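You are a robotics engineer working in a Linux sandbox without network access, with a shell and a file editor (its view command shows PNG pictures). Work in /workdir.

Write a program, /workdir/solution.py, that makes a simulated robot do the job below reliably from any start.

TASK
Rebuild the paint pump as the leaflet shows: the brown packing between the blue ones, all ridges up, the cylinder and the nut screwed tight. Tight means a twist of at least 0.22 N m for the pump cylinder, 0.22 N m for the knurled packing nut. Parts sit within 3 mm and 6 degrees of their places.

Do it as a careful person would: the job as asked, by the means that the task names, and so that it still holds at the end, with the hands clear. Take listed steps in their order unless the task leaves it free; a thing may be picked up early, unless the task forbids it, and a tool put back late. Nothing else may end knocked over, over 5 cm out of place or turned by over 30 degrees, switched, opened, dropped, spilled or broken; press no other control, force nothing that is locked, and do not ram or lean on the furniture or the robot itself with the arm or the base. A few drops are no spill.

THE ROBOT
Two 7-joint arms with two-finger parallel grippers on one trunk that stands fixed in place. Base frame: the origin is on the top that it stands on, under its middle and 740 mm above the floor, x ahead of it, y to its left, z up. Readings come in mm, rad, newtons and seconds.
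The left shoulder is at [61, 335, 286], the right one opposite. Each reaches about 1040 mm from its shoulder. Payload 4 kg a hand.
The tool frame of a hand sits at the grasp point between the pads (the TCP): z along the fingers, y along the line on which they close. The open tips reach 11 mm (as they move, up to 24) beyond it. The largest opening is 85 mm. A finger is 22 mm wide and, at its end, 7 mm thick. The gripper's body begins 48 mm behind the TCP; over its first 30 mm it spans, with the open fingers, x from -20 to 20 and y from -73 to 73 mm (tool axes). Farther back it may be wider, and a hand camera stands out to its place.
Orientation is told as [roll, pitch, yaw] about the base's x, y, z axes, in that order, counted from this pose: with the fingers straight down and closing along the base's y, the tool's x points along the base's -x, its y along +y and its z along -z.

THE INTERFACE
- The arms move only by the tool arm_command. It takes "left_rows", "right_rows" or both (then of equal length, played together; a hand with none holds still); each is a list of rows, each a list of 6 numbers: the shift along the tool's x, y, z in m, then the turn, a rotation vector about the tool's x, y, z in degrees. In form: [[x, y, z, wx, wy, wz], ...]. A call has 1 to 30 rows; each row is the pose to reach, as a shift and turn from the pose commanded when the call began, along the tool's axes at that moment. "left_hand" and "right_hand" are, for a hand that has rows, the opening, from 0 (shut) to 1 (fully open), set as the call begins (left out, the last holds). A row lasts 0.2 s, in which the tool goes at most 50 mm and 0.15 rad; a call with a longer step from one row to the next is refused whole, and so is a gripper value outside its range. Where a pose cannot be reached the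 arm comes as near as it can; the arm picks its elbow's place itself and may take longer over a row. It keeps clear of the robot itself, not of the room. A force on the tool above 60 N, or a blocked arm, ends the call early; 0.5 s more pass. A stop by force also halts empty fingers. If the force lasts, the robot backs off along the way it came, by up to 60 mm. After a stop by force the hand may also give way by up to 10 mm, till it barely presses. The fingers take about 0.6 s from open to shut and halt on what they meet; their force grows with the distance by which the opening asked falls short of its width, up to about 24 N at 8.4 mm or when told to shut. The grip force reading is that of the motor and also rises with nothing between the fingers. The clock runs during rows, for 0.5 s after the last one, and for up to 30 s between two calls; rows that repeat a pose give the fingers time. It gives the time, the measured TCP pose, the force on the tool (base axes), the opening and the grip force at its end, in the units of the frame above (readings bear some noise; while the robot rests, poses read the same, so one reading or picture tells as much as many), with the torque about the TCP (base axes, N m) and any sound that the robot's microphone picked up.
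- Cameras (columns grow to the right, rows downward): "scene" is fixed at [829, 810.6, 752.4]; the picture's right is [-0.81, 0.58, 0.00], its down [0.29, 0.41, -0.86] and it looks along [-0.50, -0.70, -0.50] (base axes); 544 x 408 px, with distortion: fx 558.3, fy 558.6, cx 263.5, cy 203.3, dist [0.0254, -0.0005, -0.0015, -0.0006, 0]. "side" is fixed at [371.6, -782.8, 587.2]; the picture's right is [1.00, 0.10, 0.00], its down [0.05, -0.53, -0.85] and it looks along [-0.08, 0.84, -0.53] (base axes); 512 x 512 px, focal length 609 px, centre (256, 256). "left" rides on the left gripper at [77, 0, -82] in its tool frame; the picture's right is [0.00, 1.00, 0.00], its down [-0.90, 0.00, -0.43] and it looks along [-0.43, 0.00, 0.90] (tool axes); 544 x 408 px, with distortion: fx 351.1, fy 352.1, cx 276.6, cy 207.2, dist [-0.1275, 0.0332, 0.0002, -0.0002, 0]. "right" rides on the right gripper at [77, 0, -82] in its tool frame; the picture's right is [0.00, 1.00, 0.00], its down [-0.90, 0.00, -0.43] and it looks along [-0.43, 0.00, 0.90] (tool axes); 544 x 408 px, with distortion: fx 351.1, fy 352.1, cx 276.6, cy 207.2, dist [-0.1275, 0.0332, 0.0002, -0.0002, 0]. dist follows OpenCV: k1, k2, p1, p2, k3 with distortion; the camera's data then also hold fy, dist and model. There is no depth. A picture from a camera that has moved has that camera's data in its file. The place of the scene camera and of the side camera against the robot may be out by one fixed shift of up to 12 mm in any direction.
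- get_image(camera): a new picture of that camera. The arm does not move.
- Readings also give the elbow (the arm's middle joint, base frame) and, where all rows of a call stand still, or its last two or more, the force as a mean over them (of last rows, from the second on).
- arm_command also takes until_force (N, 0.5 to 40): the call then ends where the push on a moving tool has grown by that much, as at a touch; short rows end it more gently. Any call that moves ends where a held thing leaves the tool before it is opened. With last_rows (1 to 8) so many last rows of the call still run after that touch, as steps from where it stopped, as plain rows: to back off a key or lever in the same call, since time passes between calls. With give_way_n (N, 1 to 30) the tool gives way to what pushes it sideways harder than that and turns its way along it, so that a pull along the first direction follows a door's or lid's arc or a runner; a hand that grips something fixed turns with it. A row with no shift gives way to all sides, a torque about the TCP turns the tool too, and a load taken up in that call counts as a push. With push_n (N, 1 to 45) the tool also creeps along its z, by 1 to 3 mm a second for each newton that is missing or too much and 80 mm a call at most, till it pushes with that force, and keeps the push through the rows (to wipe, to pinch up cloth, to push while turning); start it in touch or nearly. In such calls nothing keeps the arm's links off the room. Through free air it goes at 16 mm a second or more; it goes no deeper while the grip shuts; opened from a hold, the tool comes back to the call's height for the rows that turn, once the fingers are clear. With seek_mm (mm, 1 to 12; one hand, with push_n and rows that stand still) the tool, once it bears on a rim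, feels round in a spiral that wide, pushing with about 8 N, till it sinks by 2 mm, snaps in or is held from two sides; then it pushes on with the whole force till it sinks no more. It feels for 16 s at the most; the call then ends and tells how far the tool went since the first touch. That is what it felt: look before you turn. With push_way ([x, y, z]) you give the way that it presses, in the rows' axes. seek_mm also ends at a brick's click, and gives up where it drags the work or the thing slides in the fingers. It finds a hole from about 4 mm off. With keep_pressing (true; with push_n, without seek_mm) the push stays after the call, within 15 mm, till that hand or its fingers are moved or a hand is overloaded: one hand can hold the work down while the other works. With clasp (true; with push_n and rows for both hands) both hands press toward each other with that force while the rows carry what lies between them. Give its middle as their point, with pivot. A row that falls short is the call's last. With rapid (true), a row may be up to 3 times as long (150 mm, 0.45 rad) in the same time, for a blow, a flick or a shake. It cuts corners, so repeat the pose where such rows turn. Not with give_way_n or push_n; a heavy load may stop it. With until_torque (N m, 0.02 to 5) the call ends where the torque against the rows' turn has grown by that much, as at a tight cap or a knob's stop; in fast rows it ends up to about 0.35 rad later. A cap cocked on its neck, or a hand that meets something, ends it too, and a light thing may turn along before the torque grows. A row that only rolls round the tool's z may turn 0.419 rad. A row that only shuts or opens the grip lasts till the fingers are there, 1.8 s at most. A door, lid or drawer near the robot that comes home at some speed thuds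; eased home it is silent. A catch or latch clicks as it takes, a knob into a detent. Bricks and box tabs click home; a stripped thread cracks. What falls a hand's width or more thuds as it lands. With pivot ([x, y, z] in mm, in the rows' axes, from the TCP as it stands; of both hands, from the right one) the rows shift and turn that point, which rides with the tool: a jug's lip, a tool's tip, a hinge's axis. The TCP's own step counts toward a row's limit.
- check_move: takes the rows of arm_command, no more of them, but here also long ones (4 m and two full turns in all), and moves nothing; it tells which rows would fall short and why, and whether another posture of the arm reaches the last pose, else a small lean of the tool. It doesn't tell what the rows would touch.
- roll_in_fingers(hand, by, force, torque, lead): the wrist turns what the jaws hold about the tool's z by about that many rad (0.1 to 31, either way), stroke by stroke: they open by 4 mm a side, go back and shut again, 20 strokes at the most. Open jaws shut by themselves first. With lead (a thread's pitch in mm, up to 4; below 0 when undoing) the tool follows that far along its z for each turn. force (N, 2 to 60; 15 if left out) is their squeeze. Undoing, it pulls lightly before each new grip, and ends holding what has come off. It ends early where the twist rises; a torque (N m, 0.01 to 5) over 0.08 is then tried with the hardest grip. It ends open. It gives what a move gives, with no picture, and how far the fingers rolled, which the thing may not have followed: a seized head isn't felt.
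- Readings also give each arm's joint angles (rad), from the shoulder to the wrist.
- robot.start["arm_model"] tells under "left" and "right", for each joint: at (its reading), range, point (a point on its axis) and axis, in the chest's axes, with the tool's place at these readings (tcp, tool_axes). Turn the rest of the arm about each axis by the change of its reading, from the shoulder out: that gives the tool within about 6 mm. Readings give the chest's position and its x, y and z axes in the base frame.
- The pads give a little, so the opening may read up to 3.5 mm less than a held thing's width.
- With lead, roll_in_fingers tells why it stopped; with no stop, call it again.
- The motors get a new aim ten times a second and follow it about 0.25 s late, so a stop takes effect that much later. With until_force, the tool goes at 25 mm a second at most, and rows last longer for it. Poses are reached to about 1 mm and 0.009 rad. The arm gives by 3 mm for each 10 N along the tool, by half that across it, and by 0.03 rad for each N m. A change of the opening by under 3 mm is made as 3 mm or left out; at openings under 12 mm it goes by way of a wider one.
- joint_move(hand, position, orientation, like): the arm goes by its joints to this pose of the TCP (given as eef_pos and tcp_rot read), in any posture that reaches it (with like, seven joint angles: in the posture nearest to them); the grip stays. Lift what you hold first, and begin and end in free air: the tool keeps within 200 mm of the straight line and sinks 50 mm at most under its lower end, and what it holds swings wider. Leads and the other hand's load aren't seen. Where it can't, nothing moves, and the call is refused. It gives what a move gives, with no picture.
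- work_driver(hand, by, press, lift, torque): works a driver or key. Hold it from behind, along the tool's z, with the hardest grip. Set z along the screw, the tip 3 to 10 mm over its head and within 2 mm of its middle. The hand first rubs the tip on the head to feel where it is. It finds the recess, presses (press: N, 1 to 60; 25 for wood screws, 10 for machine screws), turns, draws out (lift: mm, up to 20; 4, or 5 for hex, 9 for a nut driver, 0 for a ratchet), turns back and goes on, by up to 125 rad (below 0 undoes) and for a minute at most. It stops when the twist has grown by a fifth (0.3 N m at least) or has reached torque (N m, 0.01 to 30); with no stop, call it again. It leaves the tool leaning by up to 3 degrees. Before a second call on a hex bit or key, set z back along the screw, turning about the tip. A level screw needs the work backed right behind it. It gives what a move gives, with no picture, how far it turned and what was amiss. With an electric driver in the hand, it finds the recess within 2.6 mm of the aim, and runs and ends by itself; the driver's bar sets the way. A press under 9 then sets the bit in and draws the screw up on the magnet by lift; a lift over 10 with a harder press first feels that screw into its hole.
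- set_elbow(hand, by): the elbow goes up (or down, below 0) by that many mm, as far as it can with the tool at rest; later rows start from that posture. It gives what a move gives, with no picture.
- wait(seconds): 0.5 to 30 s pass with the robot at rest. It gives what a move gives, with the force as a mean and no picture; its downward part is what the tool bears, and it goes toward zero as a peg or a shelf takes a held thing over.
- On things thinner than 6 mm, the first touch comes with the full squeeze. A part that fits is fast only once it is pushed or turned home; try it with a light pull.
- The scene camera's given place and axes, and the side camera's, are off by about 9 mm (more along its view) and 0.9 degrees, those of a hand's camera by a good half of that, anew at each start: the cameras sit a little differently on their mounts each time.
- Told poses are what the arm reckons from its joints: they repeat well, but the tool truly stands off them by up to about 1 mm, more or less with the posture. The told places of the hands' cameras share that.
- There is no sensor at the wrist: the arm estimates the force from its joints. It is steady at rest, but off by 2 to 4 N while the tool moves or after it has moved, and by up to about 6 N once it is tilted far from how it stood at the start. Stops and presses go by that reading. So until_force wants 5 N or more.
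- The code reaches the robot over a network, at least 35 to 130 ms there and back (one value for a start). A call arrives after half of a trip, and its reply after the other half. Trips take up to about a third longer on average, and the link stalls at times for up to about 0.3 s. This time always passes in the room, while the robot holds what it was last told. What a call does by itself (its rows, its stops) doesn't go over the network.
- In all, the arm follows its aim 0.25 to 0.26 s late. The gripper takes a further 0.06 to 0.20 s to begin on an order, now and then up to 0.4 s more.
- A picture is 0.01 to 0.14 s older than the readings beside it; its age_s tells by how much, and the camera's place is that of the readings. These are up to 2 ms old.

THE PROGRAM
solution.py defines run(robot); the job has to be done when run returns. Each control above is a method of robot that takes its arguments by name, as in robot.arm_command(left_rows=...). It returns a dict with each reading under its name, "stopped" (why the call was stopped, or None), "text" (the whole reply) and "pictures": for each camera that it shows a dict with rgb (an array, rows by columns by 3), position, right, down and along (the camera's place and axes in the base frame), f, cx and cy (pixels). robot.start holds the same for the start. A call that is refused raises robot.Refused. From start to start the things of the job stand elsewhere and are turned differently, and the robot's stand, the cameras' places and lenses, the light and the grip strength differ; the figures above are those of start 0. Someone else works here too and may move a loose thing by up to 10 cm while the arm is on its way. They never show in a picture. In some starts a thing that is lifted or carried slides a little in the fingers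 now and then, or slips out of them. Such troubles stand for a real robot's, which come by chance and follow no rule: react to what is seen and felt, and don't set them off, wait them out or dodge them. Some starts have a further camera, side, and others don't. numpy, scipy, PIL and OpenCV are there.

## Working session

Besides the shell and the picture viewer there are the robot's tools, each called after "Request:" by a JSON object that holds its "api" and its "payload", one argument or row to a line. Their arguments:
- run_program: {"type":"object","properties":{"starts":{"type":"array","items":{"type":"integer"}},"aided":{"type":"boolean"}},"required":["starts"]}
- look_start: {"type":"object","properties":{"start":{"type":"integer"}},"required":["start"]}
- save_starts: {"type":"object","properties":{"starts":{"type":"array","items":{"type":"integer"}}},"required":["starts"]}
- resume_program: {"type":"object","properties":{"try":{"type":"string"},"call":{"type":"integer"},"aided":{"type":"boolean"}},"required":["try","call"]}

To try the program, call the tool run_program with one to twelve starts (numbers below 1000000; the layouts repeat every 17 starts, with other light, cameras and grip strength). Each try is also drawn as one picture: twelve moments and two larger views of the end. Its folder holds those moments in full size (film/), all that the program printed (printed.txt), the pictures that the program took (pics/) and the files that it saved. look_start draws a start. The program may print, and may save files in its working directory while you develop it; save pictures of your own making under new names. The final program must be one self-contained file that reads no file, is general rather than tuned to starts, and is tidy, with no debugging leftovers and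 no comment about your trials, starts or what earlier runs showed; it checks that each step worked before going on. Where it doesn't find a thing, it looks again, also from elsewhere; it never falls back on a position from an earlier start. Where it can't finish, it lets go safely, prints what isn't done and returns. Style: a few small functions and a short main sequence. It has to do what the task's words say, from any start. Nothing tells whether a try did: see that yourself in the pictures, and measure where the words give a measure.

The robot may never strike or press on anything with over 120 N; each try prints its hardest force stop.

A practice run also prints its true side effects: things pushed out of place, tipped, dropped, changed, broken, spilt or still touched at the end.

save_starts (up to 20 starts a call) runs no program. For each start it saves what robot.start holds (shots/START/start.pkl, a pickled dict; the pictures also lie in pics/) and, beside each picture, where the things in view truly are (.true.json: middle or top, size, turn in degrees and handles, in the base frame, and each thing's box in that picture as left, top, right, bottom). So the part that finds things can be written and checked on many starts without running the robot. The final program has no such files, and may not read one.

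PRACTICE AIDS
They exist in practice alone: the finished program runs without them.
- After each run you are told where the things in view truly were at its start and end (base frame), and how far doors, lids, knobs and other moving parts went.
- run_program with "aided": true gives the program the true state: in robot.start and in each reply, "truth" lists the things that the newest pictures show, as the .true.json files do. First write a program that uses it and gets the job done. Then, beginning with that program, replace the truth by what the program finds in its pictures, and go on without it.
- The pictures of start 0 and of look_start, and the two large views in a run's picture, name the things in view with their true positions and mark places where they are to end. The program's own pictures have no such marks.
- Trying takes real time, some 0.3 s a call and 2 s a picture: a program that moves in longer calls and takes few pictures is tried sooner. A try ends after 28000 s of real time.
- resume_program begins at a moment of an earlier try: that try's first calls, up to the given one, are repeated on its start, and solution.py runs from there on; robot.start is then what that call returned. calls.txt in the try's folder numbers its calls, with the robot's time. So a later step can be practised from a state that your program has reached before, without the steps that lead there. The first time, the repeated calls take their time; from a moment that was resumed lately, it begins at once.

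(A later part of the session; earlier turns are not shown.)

View /tmp/m.png

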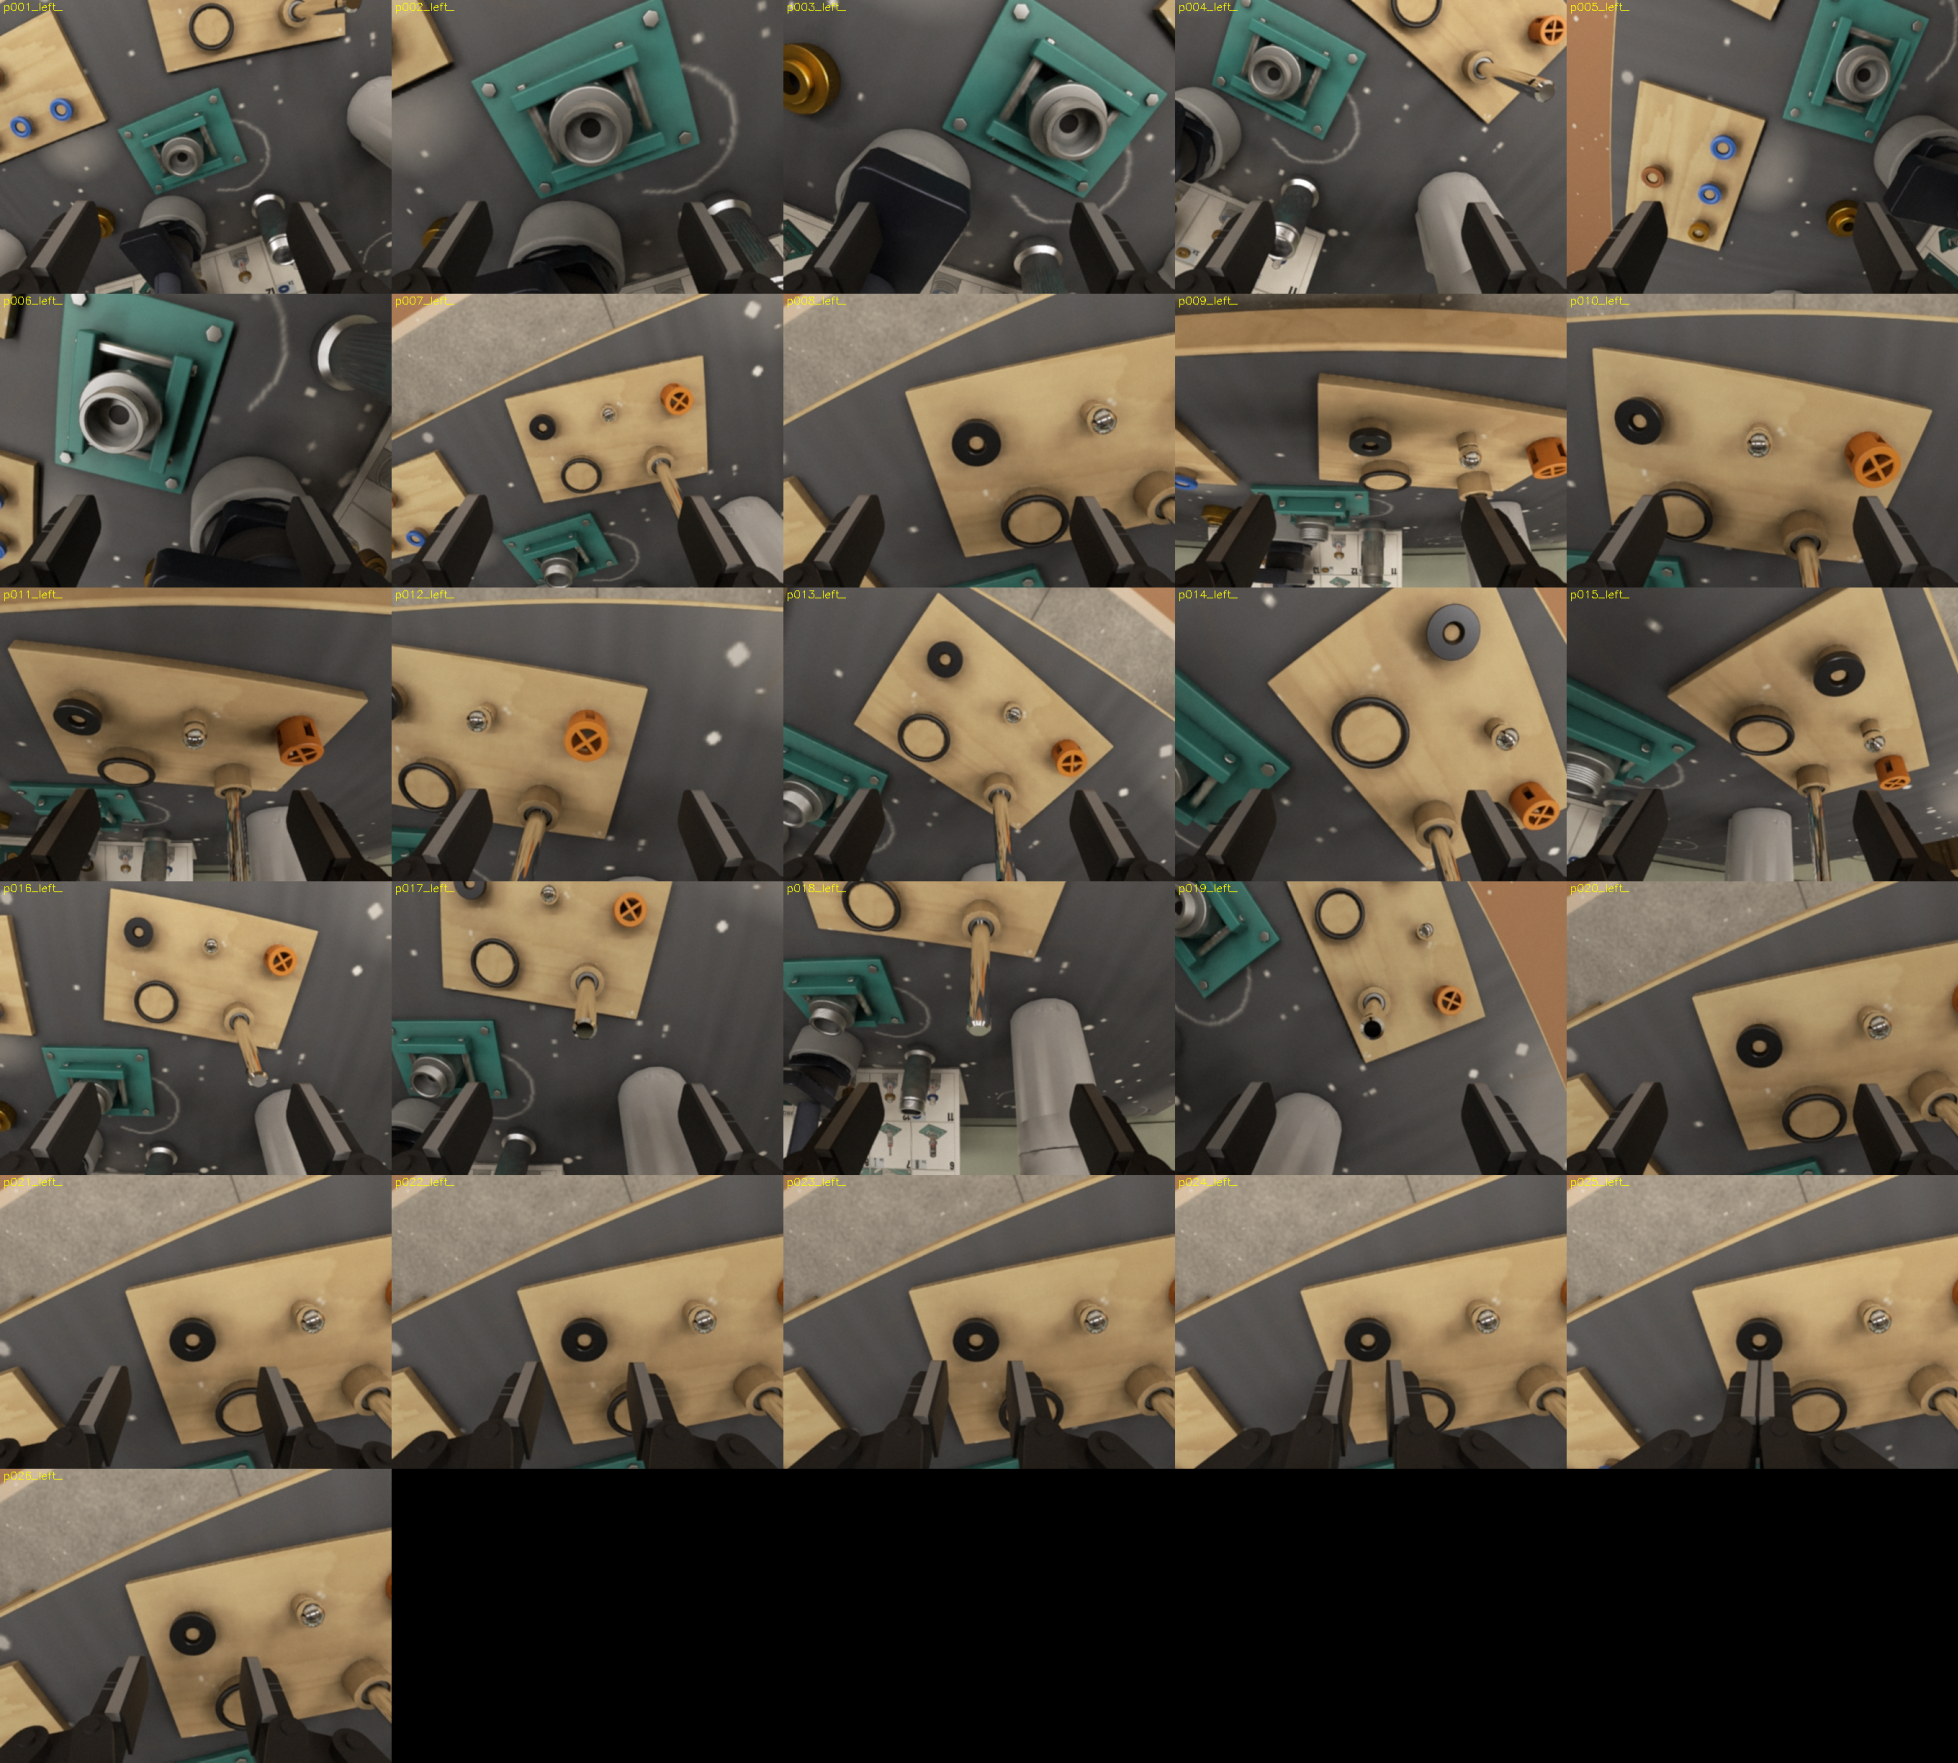

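```bash
cd /workdir && ls && cat mk.sh && cat dev/src/a_head.py dev/src/b_vision.py
```

```text
dev
mk.sh
mont.py
pics
runs
shots
solution.py
start0
#!/bin/bash
cd /workdir; cat dev/src/a_head.py dev/src/b_vision.py dev/src/c_arm.py dev/src/x_exp.py - > solution.py; python3 -c "import ast;ast.parse(open('solution.py').read())"
"""Rebuild the paint pump in the leaflet's order. Lengths are in mm, angles in rad."""
from collections import namedtuple
from functools import cached_property

import cv2
import numpy as np
from scipy.optimize import least_squares
from scipy.spatial.transform import Rotation

UP = np.array([0.0, 0.0, 1.0])
DOWN = np.diag([-1.0, 1.0, -1.0])  # the tool's axes at roll = pitch = yaw = 0


class Trouble(Exception):
    """A step that could not be done."""


def about_z(a):
    c, s = np.cos(a), np.sin(a)
    return np.array([[c, -s, 0], [s, c, 0], [0, 0, 1.0]])


def about_y(a):
    c, s = np.cos(a), np.sin(a)
    return np.array([[c, 0, s], [0, 1, 0], [-s, 0, c]])


def turned(vector):
    return Rotation.from_rotvec(vector).as_matrix()


def wrap(a):
    return (a + np.pi) % (2 * np.pi) - np.pi


def unit(v):
    return v / np.linalg.norm(v, axis=-1, keepdims=True)


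def at(place, z):
    """The point at height z over a place."""
    return np.array([place[0], place[1], z], float)


def apart(a, b):
    """Distance in plan."""
    return float(np.hypot(a[0] - b[0], a[1] - b[1]))


def bearing(a, b):
    return float(np.arctan2(b[1] - a[1], b[0] - a[0]))


# ---------------------------------------------------------------- seeing round things

class Shape:
    """A solid of revolution: its half section as (radius, height) corners, the corners that
    show as edges, and the upright walls whose flanks show."""

    def __init__(self, section, edges, walls=()):
        self.section = np.array(section, float)
        self.edges, self.walls = self.section[list(edges)], walls
        self.radius, self.height = self.section.max(axis=0)
        solid = np.zeros((1500, 300), np.uint8)
        cv2.fillPoly(solid, [np.round((self.section + [0, 10]) * 10).astype(np.int32)], 1)
        self.solid = cv2.erode(solid, np.ones((3, 3), np.uint8))

    def outline(self, eye):
        """Points and tangents of the edges that can be seen from eye, in the shape's frame."""
        points, tangents = [], []
        for r, z in self.edges:
            a = np.linspace(0, 2 * np.pi, int(24 + 2.5 * r), endpoint=False)
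            points.append(np.c_[r * np.cos(a), r * np.sin(a), z + 0 * a])
            tangents.append(np.c_[-np.sin(a), np.cos(a), 0 * a])
        for r, low, high in self.walls:
            if np.hypot(*eye[:2]) > 1.5 * r:
                z = np.arange(low, high, 1.5)
                for a in bearing((0, 0), eye) + np.arccos(r / np.hypot(*eye[:2])) * np.array([-1, 1]):
                    points.append(np.c_[r * np.cos(a) + 0 * z, r * np.sin(a) + 0 * z, z])
                    tangents.append(np.tile(UP, (len(z), 1)))
        points, tangents = np.vstack(points), np.vstack(tangents)
        steps = np.r_[np.arange(0.4, 5, 0.4), np.arange(5, 110, 1.5)]
        ray = points[:, None] + unit(eye - points)[:, None] * steps[:, None]
        row = np.clip(np.round((ray[..., 2] + 10) * 10), 0, 1499).astype(int)
        column = np.clip(np.round(np.hypot(ray[..., 0], ray[..., 1]) * 10), 0, 299).astype(int)
        seen = ~self.solid[row, column].any(axis=1)
        return points[seen], tangents[seen]


class View:
    """A picture and the pose of its camera, corrected by the error of the camera's mount."""

    def __init__(self, picture, mount=np.zeros(6)):
        self.rgb = picture["rgb"]
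        self.size = np.array(self.rgb.shape[1::-1])
        self.focal = np.array([picture["f"], picture.get("fy", picture["f"])])
        self.middle = np.array([picture["cx"], picture["cy"]])
        self.dist = np.array(picture.get("dist", np.zeros(5)), float)
        self.told = (np.array(picture["position"], float),
                     np.array([picture[k] for k in ("right", "down", "along")], float).T)
        self.free = np.ones(self.rgb.shape[:2], np.uint8)
        self.remount(mount)

    def remount(self, mount):
        position, axes = self.told
        self.eye, self.axes = position + axes @ mount[:3], axes @ turned(mount[3:])

    def project(self, points):
        local = (np.asarray(points, float) - self.eye) @ self.axes
        depth = np.maximum(local[..., 2], 1.0)
        x, y = np.clip(local[..., 0] / depth, -2, 2), np.clip(local[..., 1] / depth, -2, 2)
        k1, k2, p1, p2, k3 = self.dist
        r = x * x + y * y
        gain = 1 + r * (k1 + r * (k2 + r * k3))
        bent = np.stack([x * gain + 2 * p1 * x * y + p2 * (r + 2 * x * x),
                         y * gain + p1 * (r + 2 * y * y) + 2 * p2 * x * y], axis=-1)
        return bent * self.focal + self.middle

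    def on_level(self, pixel, z):
        """Where the ray through a pixel meets the height z."""
        flat = ((np.asarray(pixel, float) - self.middle) / self.focal).reshape(1, 1, 2)
        ray = self.axes @ np.append(cv2.undistortPoints(flat, np.eye(3), self.dist).ravel(), 1)
        return self.eye + ray * (z - self.eye[2]) / ray[2]

    def shows(self, pixels):
        inside = ((pixels > 2) & (pixels < self.size - 3)).all(axis=-1)
        u, v = np.moveaxis(np.clip(np.round(pixels), 0, self.size - 1).astype(int), -1, 0)
        return inside & (self.free[v, u] > 0)

    def scale(self, point):
        """Pixels to the millimetre at a point."""
        return self.focal[0] / np.linalg.norm(point - self.eye)

    @cached_property
    def smooth(self):
        image = cv2.GaussianBlur(self.rgb.astype(np.float32), (0, 0), 0.8)
        return np.sqrt(image + 10) * (20 / np.sqrt(np.percentile(image, 70) / 130))

    @cached_property
    def edge_maps(self):
        """For twelve directions, how clearly an edge with that normal runs through each pixel."""
        gx = cv2.Sobel(self.smooth, -1, 1, 0, scale=0.125)
        gy = cv2.Sobel(self.smooth, -1, 0, 1, scale=0.125)
        xx, xy, yy = (gx * gx).sum(2), (gx * gy).sum(2), (gy * gy).sum(2)
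        total = xx + yy + 1e-3
        maps = []
        for a in np.arange(12) * np.pi / 12:
            share = (xx * np.cos(a) ** 2 + xy * np.sin(2 * a) + yy * np.sin(a) ** 2) / total
            maps.append((share ** 4 * total / (total + 16) * self.free).astype(np.float32))
        return maps

    def trace(self, shape, foot, axes=np.eye(3)):
        """A shape's outline as it would show: its points, their pixels and normals there."""
        points, tangents = shape.outline((self.eye - foot) @ axes)
        world = foot + points @ axes.T
        pixels = self.project(world)
        along = unit(self.project(world + 0.1 * tangents @ axes.T) - pixels + 1e-9)
        return points, pixels, np.c_[along[:, 1], -along[:, 0]]

    def match(self, shape, foot, reach, axes=np.eye(3)):
        """Slide a shape's outline over the picture by up to reach; gives the best score and shift."""
        _, pixels, normals = self.trace(shape, foot, axes)
        n = int(np.ceil(reach * self.scale(foot + shape.height * UP)))
        bins = np.round(np.arctan2(normals[:, 1], normals[:, 0]) * 12 / np.pi).astype(int) % 12
        votes, count = np.zeros((2, 2 * n + 1, 2 * n + 1), np.float32)
        for pixel, k in zip(np.round(pixels).astype(int), bins):
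            (u0, v0), (u1, v1) = np.clip(pixel - n, 0, self.size), np.clip(pixel + n + 1, 0, self.size)
            window = np.s_[v0 - pixel[1] + n:v1 - pixel[1] + n, u0 - pixel[0] + n:u1 - pixel[0] + n]
            if u1 > u0 and v1 > v0:
                votes[window] += self.edge_maps[k][v0:v1, u0:u1]
                count[window] += self.free[v0:v1, u0:u1]
        score = votes / np.maximum(count, 0.7 * len(pixels) + 1)
        v, u = np.unravel_index(score.argmax(), score.shape)
        return float(score[v, u]), np.array([u - n, v - n], float)

    def edges_near(self, shape, foot, axes, width):
        """The edges within width pixels of a shape's outline: its points, their pixels and normals."""
        points, pixels, normals = self.trace(shape, foot, axes)
        steps = np.arange(-width - 0.75, width + 0.76, 0.25)
        line = (pixels[:, None] + normals[:, None] * steps[:, None]).astype(np.float32)
        colour = cv2.remap(self.smooth, line[..., 0], line[..., 1], cv2.INTER_CUBIC)
        slope = np.linalg.norm(colour[:, 6:] - colour[:, :-6], axis=2)
        peak = slope.argmax(axis=1)
        good = (peak > 0) & (peak < slope.shape[1] - 1) & (slope.max(axis=1) > 5) & self.shows(pixels)
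        found = pixels + normals * steps[peak + 3, None]
        return points[good], found[good], normals[good]

    def misfit(self, edges, foot, axes=np.eye(3)):
        points, pixels, normals = edges
        return ((self.project(foot + points @ axes.T) - pixels) * normals).sum(axis=1)


Fix = namedtuple("Fix", "foot axes score")


def refine(views, shape, foot, rise=0.0, lean=0.0, axes=np.eye(3)):
    """Fit a shape to the edges round it. rise and lean tell how unsure its height and tilt are."""
    def pose(x):
        return foot + x[:3], turned([x[3], x[4], 0]) @ axes

    def residuals(x):
        return np.concatenate([v.misfit(e, *pose(x)) for v, e in zip(views, edges)] + [x / doubt])

    doubt = np.array([20, 20, rise + 1e-3, lean + 1e-5, lean + 1e-5])
    x = np.zeros(5)
    for width in (2.5, 1.5, 1.5):
        edges = [v.edges_near(shape, *pose(x), width) for v in views]
        x = least_squares(residuals, x, loss="soft_l1", f_scale=0.3, x_scale=doubt, max_nfev=12).x
    return Fix(*pose(x), np.mean([v.match(shape, pose(x)[0], 0, pose(x)[1])[0] for v in views]))


def locate(view, shape, foot, reach, rise=0.0, lean=0.0, axes=np.eye(3)):
    """Find a shape within reach of a guess for its foot."""
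    best = None
    for dz in np.linspace(-rise, rise, 2 * int(rise / 4) + 1) if rise >= 4 else [0.0]:
        guess = foot + dz * UP
        for span in (reach, min(reach, 3)):
            score, shift = view.match(shape, guess, span, axes)
            edge = guess + axes[:, 2] * shape.edges[:, 1].mean()
            guess = guess + view.on_level(view.project(edge) + shift, edge[2]) - edge
        if best is None or score > best[0]:
            best = score, guess
    return refine([view], shape, best[1], rise, lean, axes)


def solve_mount(views, shape, foot, mount):
    """Fit the camera's mount and the place of a fixed shape to several views of it."""
    def residuals(x):
        for view in views:
            view.remount(x[:6])
        misfits = [v.misfit(e, at(x[6:], foot[2])) for v, e in zip(views, edges)]
        return np.concatenate(misfits + [x[:6] / doubt[:6]])

    doubt = np.array([6, 6, 10, 0.01, 0.01, 0.01, 10, 10])
    x = np.r_[mount, foot[:2]]
    for width in (2.5, 1.5):
        edges = [v.edges_near(shape, getattr(v, "seen", at(x[6:], foot[2])), np.eye(3), width) for v in views]
        x = least_squares(residuals, x, loss="soft_l1", f_scale=0.3, x_scale=doubt, max_nfev=20).x
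        residuals(x)
        for v in views:
            v.__dict__.pop("seen", None)
    return x[:6], at(x[6:], foot[2]), float(np.median(np.abs(residuals(x))))
```

```bash
cd /workdir && cat dev/src/c_arm.py dev/src/x_exp.py
```

```text
# ---------------------------------------------------------------- the arms

UPPER_ARM, FOREARM, HAND = 420.8, 314.4, 309.5
JOINT_LIMITS = np.array([3.054, 2.199, 3.054, 2.53, 3.054, 2.042, 3.054])
SHOULDER = {"left": np.array([60.0, 330, 286]), "right": np.array([60.0, -330, 286])}
SENSE = {"left": np.array([-1.0, 1, 1, 1, 1, 1, 1]), "right": np.array([1.0, 1, -1, 1, -1, 1, -1])}
CAMERA = np.array([77.0, 0, -82])
HAND_BOXES = np.array([  # lowest and highest corner in the tool's frame
    [[-11, -40, -26], [11, 40, 20]], [[-20, -73, -100], [20, 73, -26]], [[-38, -38, -140], [38, 38, -98]],
    [[38, -16, -125], [98, 16, -78]], [[-55, -22, -122], [-35, 22, -80]], [[0, -46, -168], [75, 46, -140]]], float)


def tip_reach(width):
    """How far the fingertips stand beyond the TCP at an opening."""
    return 24.3 - 57.15 + np.sqrt(57.15 ** 2 - (width / 2 - 5.3) ** 2)


def hand_axes(side, lean=0.0):
    """Fingers down, the camera toward the bearing side, the hand's top leaning that way by lean."""
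    return about_z(side - np.pi) @ about_y(-lean) @ DOWN


def skeleton(hand, joints):
    """Elbow, wrist, TCP and tool axes of a posture."""
    a = joints * SENSE[hand]
    upper = about_z(a[0]) @ about_y(a[1])
    fore = upper @ about_z(a[2]) @ about_y(a[3])
    axes = fore @ about_z(a[4]) @ about_y(a[5]) @ about_z(a[6] + np.pi)
    elbow = SHOULDER[hand] + UPPER_ARM * upper[:, 2]
    wrist = elbow + FOREARM * fore[:, 2]
    return elbow, wrist, wrist + HAND * axes[:, 2], axes


def posture(hand, tcp, axes, swivel, flips):
    """Joint angles for a pose, with the elbow swivelled from upright; None if out of reach.
    flips are the signs of the shoulder's and the wrist's bend."""
    def polar(v, sign):
        return np.arctan2(sign * v[1], sign * v[0]), sign * np.arccos(np.clip(unit(v)[2], -1, 1))

    shoulder, wrist = SHOULDER[hand], tcp - HAND * axes[:, 2]
    span, line = np.linalg.norm(wrist - shoulder), unit(wrist - shoulder)
    if not 255 < span < 715:
        return None
    over = unit(UP - line[2] * line)
    along = (UPPER_ARM ** 2 - FOREARM ** 2 + span ** 2) / (2 * span)
    upper = along * line + np.sqrt(UPPER_ARM ** 2 - along ** 2) * (
        np.cos(swivel) * over + np.sin(swivel) * np.cross(line, over))
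    a0, a1 = polar(upper, flips[0])
    frame = about_z(a0) @ about_y(a1)
    a2, a3 = polar((wrist - shoulder - upper) @ frame, 1)
    frame = frame @ about_z(a2) @ about_y(a3)
    a4, a5 = polar(axes[:, 2] @ frame, flips[1])
    a6 = wrap(polar(axes[:, 0] @ frame @ about_z(a4) @ about_y(a5), 1)[0] - np.pi)
    joints = np.array([a0, a1, a2, a3, a4, a5, a6]) * SENSE[hand]
    return joints if (np.abs(joints) < JOINT_LIMITS - [0.1, 0.1, 0.1, 0, 0.1, 0.1, 0.2]).all() else None


def beads(a, b, radius):
    """Spheres (x, y, z, radius) that fill a rod from a to b."""
    n = int(np.linalg.norm(np.subtract(b, a)) / (0.8 * radius)) + 2
    return np.c_[np.linspace(a, b, n), np.full(n, radius)]


def arm_beads(hand, joints):
    elbow, wrist, tcp, axes = skeleton(hand, joints)
    return np.vstack([beads(SHOULDER[hand] + 0.25 * (elbow - SHOULDER[hand]), elbow, 62),
                      beads(elbow, wrist, 58), beads(wrist, tcp - 170 * axes[:, 2], 48)])


TRUNK = np.vstack([beads([-5, 0, 90], [-110, 0, 1000], 20), beads([35, 0, 80], [-90, 0, 80], 32),
                   beads([0, 0, 0], [0, 0, 20], 52)])


def hand_gap(tcp, axes, spheres):
    """The least distance from the hand to a set of spheres."""
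    local = ((spheres[:, :3] - tcp) @ axes)[:, None]
    outside = np.maximum(np.maximum(HAND_BOXES[:, 0] - local, local - HAND_BOXES[:, 1]), 0)
    return (np.linalg.norm(outside, axis=2) - spheres[:, 3:]).min()


class Arm:
    def __init__(self, cell, hand):
        self.cell, self.hand, self.mount = cell, hand, np.zeros(6)

    def reading(self, name):
        return np.array(self.cell.state[f"{self.hand}_{name}"], float)

    tcp = property(lambda self: self.reading("eef_pos"))
    joints = property(lambda self: self.reading("joint angles"))
    width = property(lambda self: float(self.reading("gripper_width")))
    axes = property(lambda self: Rotation.from_euler("xyz", self.reading("tcp_rot")).as_matrix() @ DOWN)

    def rows(self, rows, opening=None, **options):
        options[f"{self.hand}_rows"] = np.asarray(rows, float).tolist()
        if opening is not None:
            options[f"{self.hand}_hand"] = float(np.clip(opening / 85, 0, 1))
        return self.cell.call("arm_command", **options)

    def move(self, tcp, axes=None, step=30.0, hold=1, **options):
        """Go in a straight line, step mm a row, and rest for hold rows."""
        shift = (tcp - self.tcp) @ self.axes
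        turn = np.zeros(3) if axes is None else Rotation.from_matrix(self.axes.T @ axes).as_rotvec()
        n = min(int(max(np.linalg.norm(shift) / step, np.linalg.norm(turn) / 0.13)) + 1, 30 - hold)
        share = np.minimum(np.arange(1, n + hold + 1) / n, 1)
        return self.rows(np.outer(share, np.r_[shift / 1000, np.degrees(turn)]), **options)

    def settle(self, tcp, axes, within=0.25, **options):
        """Move, and correct what is left."""
        self.move(tcp, axes, **options)
        for _ in range(4):
            if np.linalg.norm(self.tcp - tcp) < within:
                break
            self.move(tcp, axes)

    def grip(self, opening, rows=4):
        return self.rows(np.zeros((rows, 6)), opening)

    def look(self):
        view = View(self.cell.picture(self.hand), self.mount)
        half, tip = self.width / 2, tip_reach(self.width)
        for side in (-1, 1):
            for x, inner, outer, low, high in ((12, half, half + 12, -20, tip + 1), (20, half + 3, 75, -60, tip - 38)):
                corners = np.array([[a, side * b, c] for a in (-x, x) for b in (inner, outer) for c in (low, high)])
                pixels = view.project(self.tcp + corners @ self.axes.T)
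                cv2.fillConvexPoly(view.free, cv2.convexHull(np.round(pixels).astype(np.int32)), 0)
        view.free = cv2.erode(view.free, np.ones((5, 5), np.uint8))
        return view


import pickle, time
class Cell:
    def __init__(self, robot):
        self.robot, self.state, self.n, self.t0 = robot, robot.start, 0, time.time()
        self.arms = {h: Arm(self, h) for h in SHOULDER}
    def call(self, name, **k):
        self.state = r = getattr(self.robot, name)(**k)
        h = k.get('hand') or ('left' if 'left_rows' in k else 'right')
        extra = [l for l in r['text'].split('\n') if l.strip() and not l.startswith(('left_', 'right_', 'chest', 'clock', 'left joints allow', 'right joints allow'))]
        print(f"{time.time()-self.t0:5.0f} {r['clock']:6.1f} {name[:5]} {h[0]}", r[h+'_eef_pos'], r[h+'_tcp_rot'], 'w', r[h+'_gripper_width'], r[h+'_finger_force'], 'F', r[h+'_force'], 'T', r[h+'_ft_torque'], *extra)
        return r
    def picture(self, cam):
        r = self.robot.get_image(camera=cam); self.n += 1; self.truth = r.get('truth')
        pickle.dump((r['pictures'][cam], {k: v for k, v in r.items() if k != 'pictures'}, {k: v for k, v in self.state.items() if k != 'pictures'}, {h: a.mount for h, a in self.arms.items()}), open(f'p{self.n:03d}_{cam}_.pkl', 'wb'))
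        print('      picture', self.n, cam)
        return r['pictures'][cam]
def jm(arm, tcp, axes, sw=0.):
    q0 = arm.joints
    qs = [q for s in sw + np.array([0, .2, -.2, .4, -.4]) for f in ((1, 1), (-1, 1), (1, -1), (-1, -1)) if (q := posture(arm.hand, tcp, axes, s, f)) is not None]
    q = min(qs[:4], key=lambda q: np.abs(q - q0).sum())
    print('like', q.round(2))
    arm.cell.call('joint_move', hand=arm.hand, position=tcp.tolist(), orientation=Rotation.from_matrix(axes @ DOWN).as_euler('xyz').tolist(), like=q.tolist())
def aim(point, dist, axes, off=(0, 0)):
    along = unit(np.array([-.43 - .9 * off[1], off[0], .9 - .43 * off[1]]))
    return point - axes @ (along * dist + CAMERA)
def ring(r_in, r_out, h): return Shape([(r_in, 0), (r_out, 0), (r_out, h), (r_in, h)], [1, 2, 3])
HOUSING = Shape([(6.25, 10), (25.7, 10), (25.7, 37.3), (18, 38), (17.9, 54.2), (14.7, 53.3), (14.6, 38.5), (6.25, 38.5)], [2, 4, 5, 7])
def calibrate(arm, foot, side):
    views = []
    for dist, ds, off in ((300, 0, (0, 0)), (160, 0, (0, 0)), (170, .9, (.35, -.1)), (260, .9, (-.4, -.3)), (250, -.9, (.4, -.3)), (160, -.9, (-.3, -.1))):
        axes = hand_axes(side + ds)
        arm.move(aim(at(foot, 45), dist, axes, off), axes, step=45, hold=2)
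        v = arm.look()
        fx = locate(v, HOUSING, foot, 35 if not views else 15, rise=16 if len(views) < 2 else 4)
        v.seen = fx.foot; views.append(v)
        arm.mount, foot, res = solve_mount(views, HOUSING, foot if len(views) > 1 else at(fx.foot, 0), arm.mount)
        print('cal', fx.foot.round(2), round(fx.score, 2), arm.mount[:3].round(2), np.degrees(arm.mount[3:]).round(2), foot.round(2), round(res, 3))
    return foot
```

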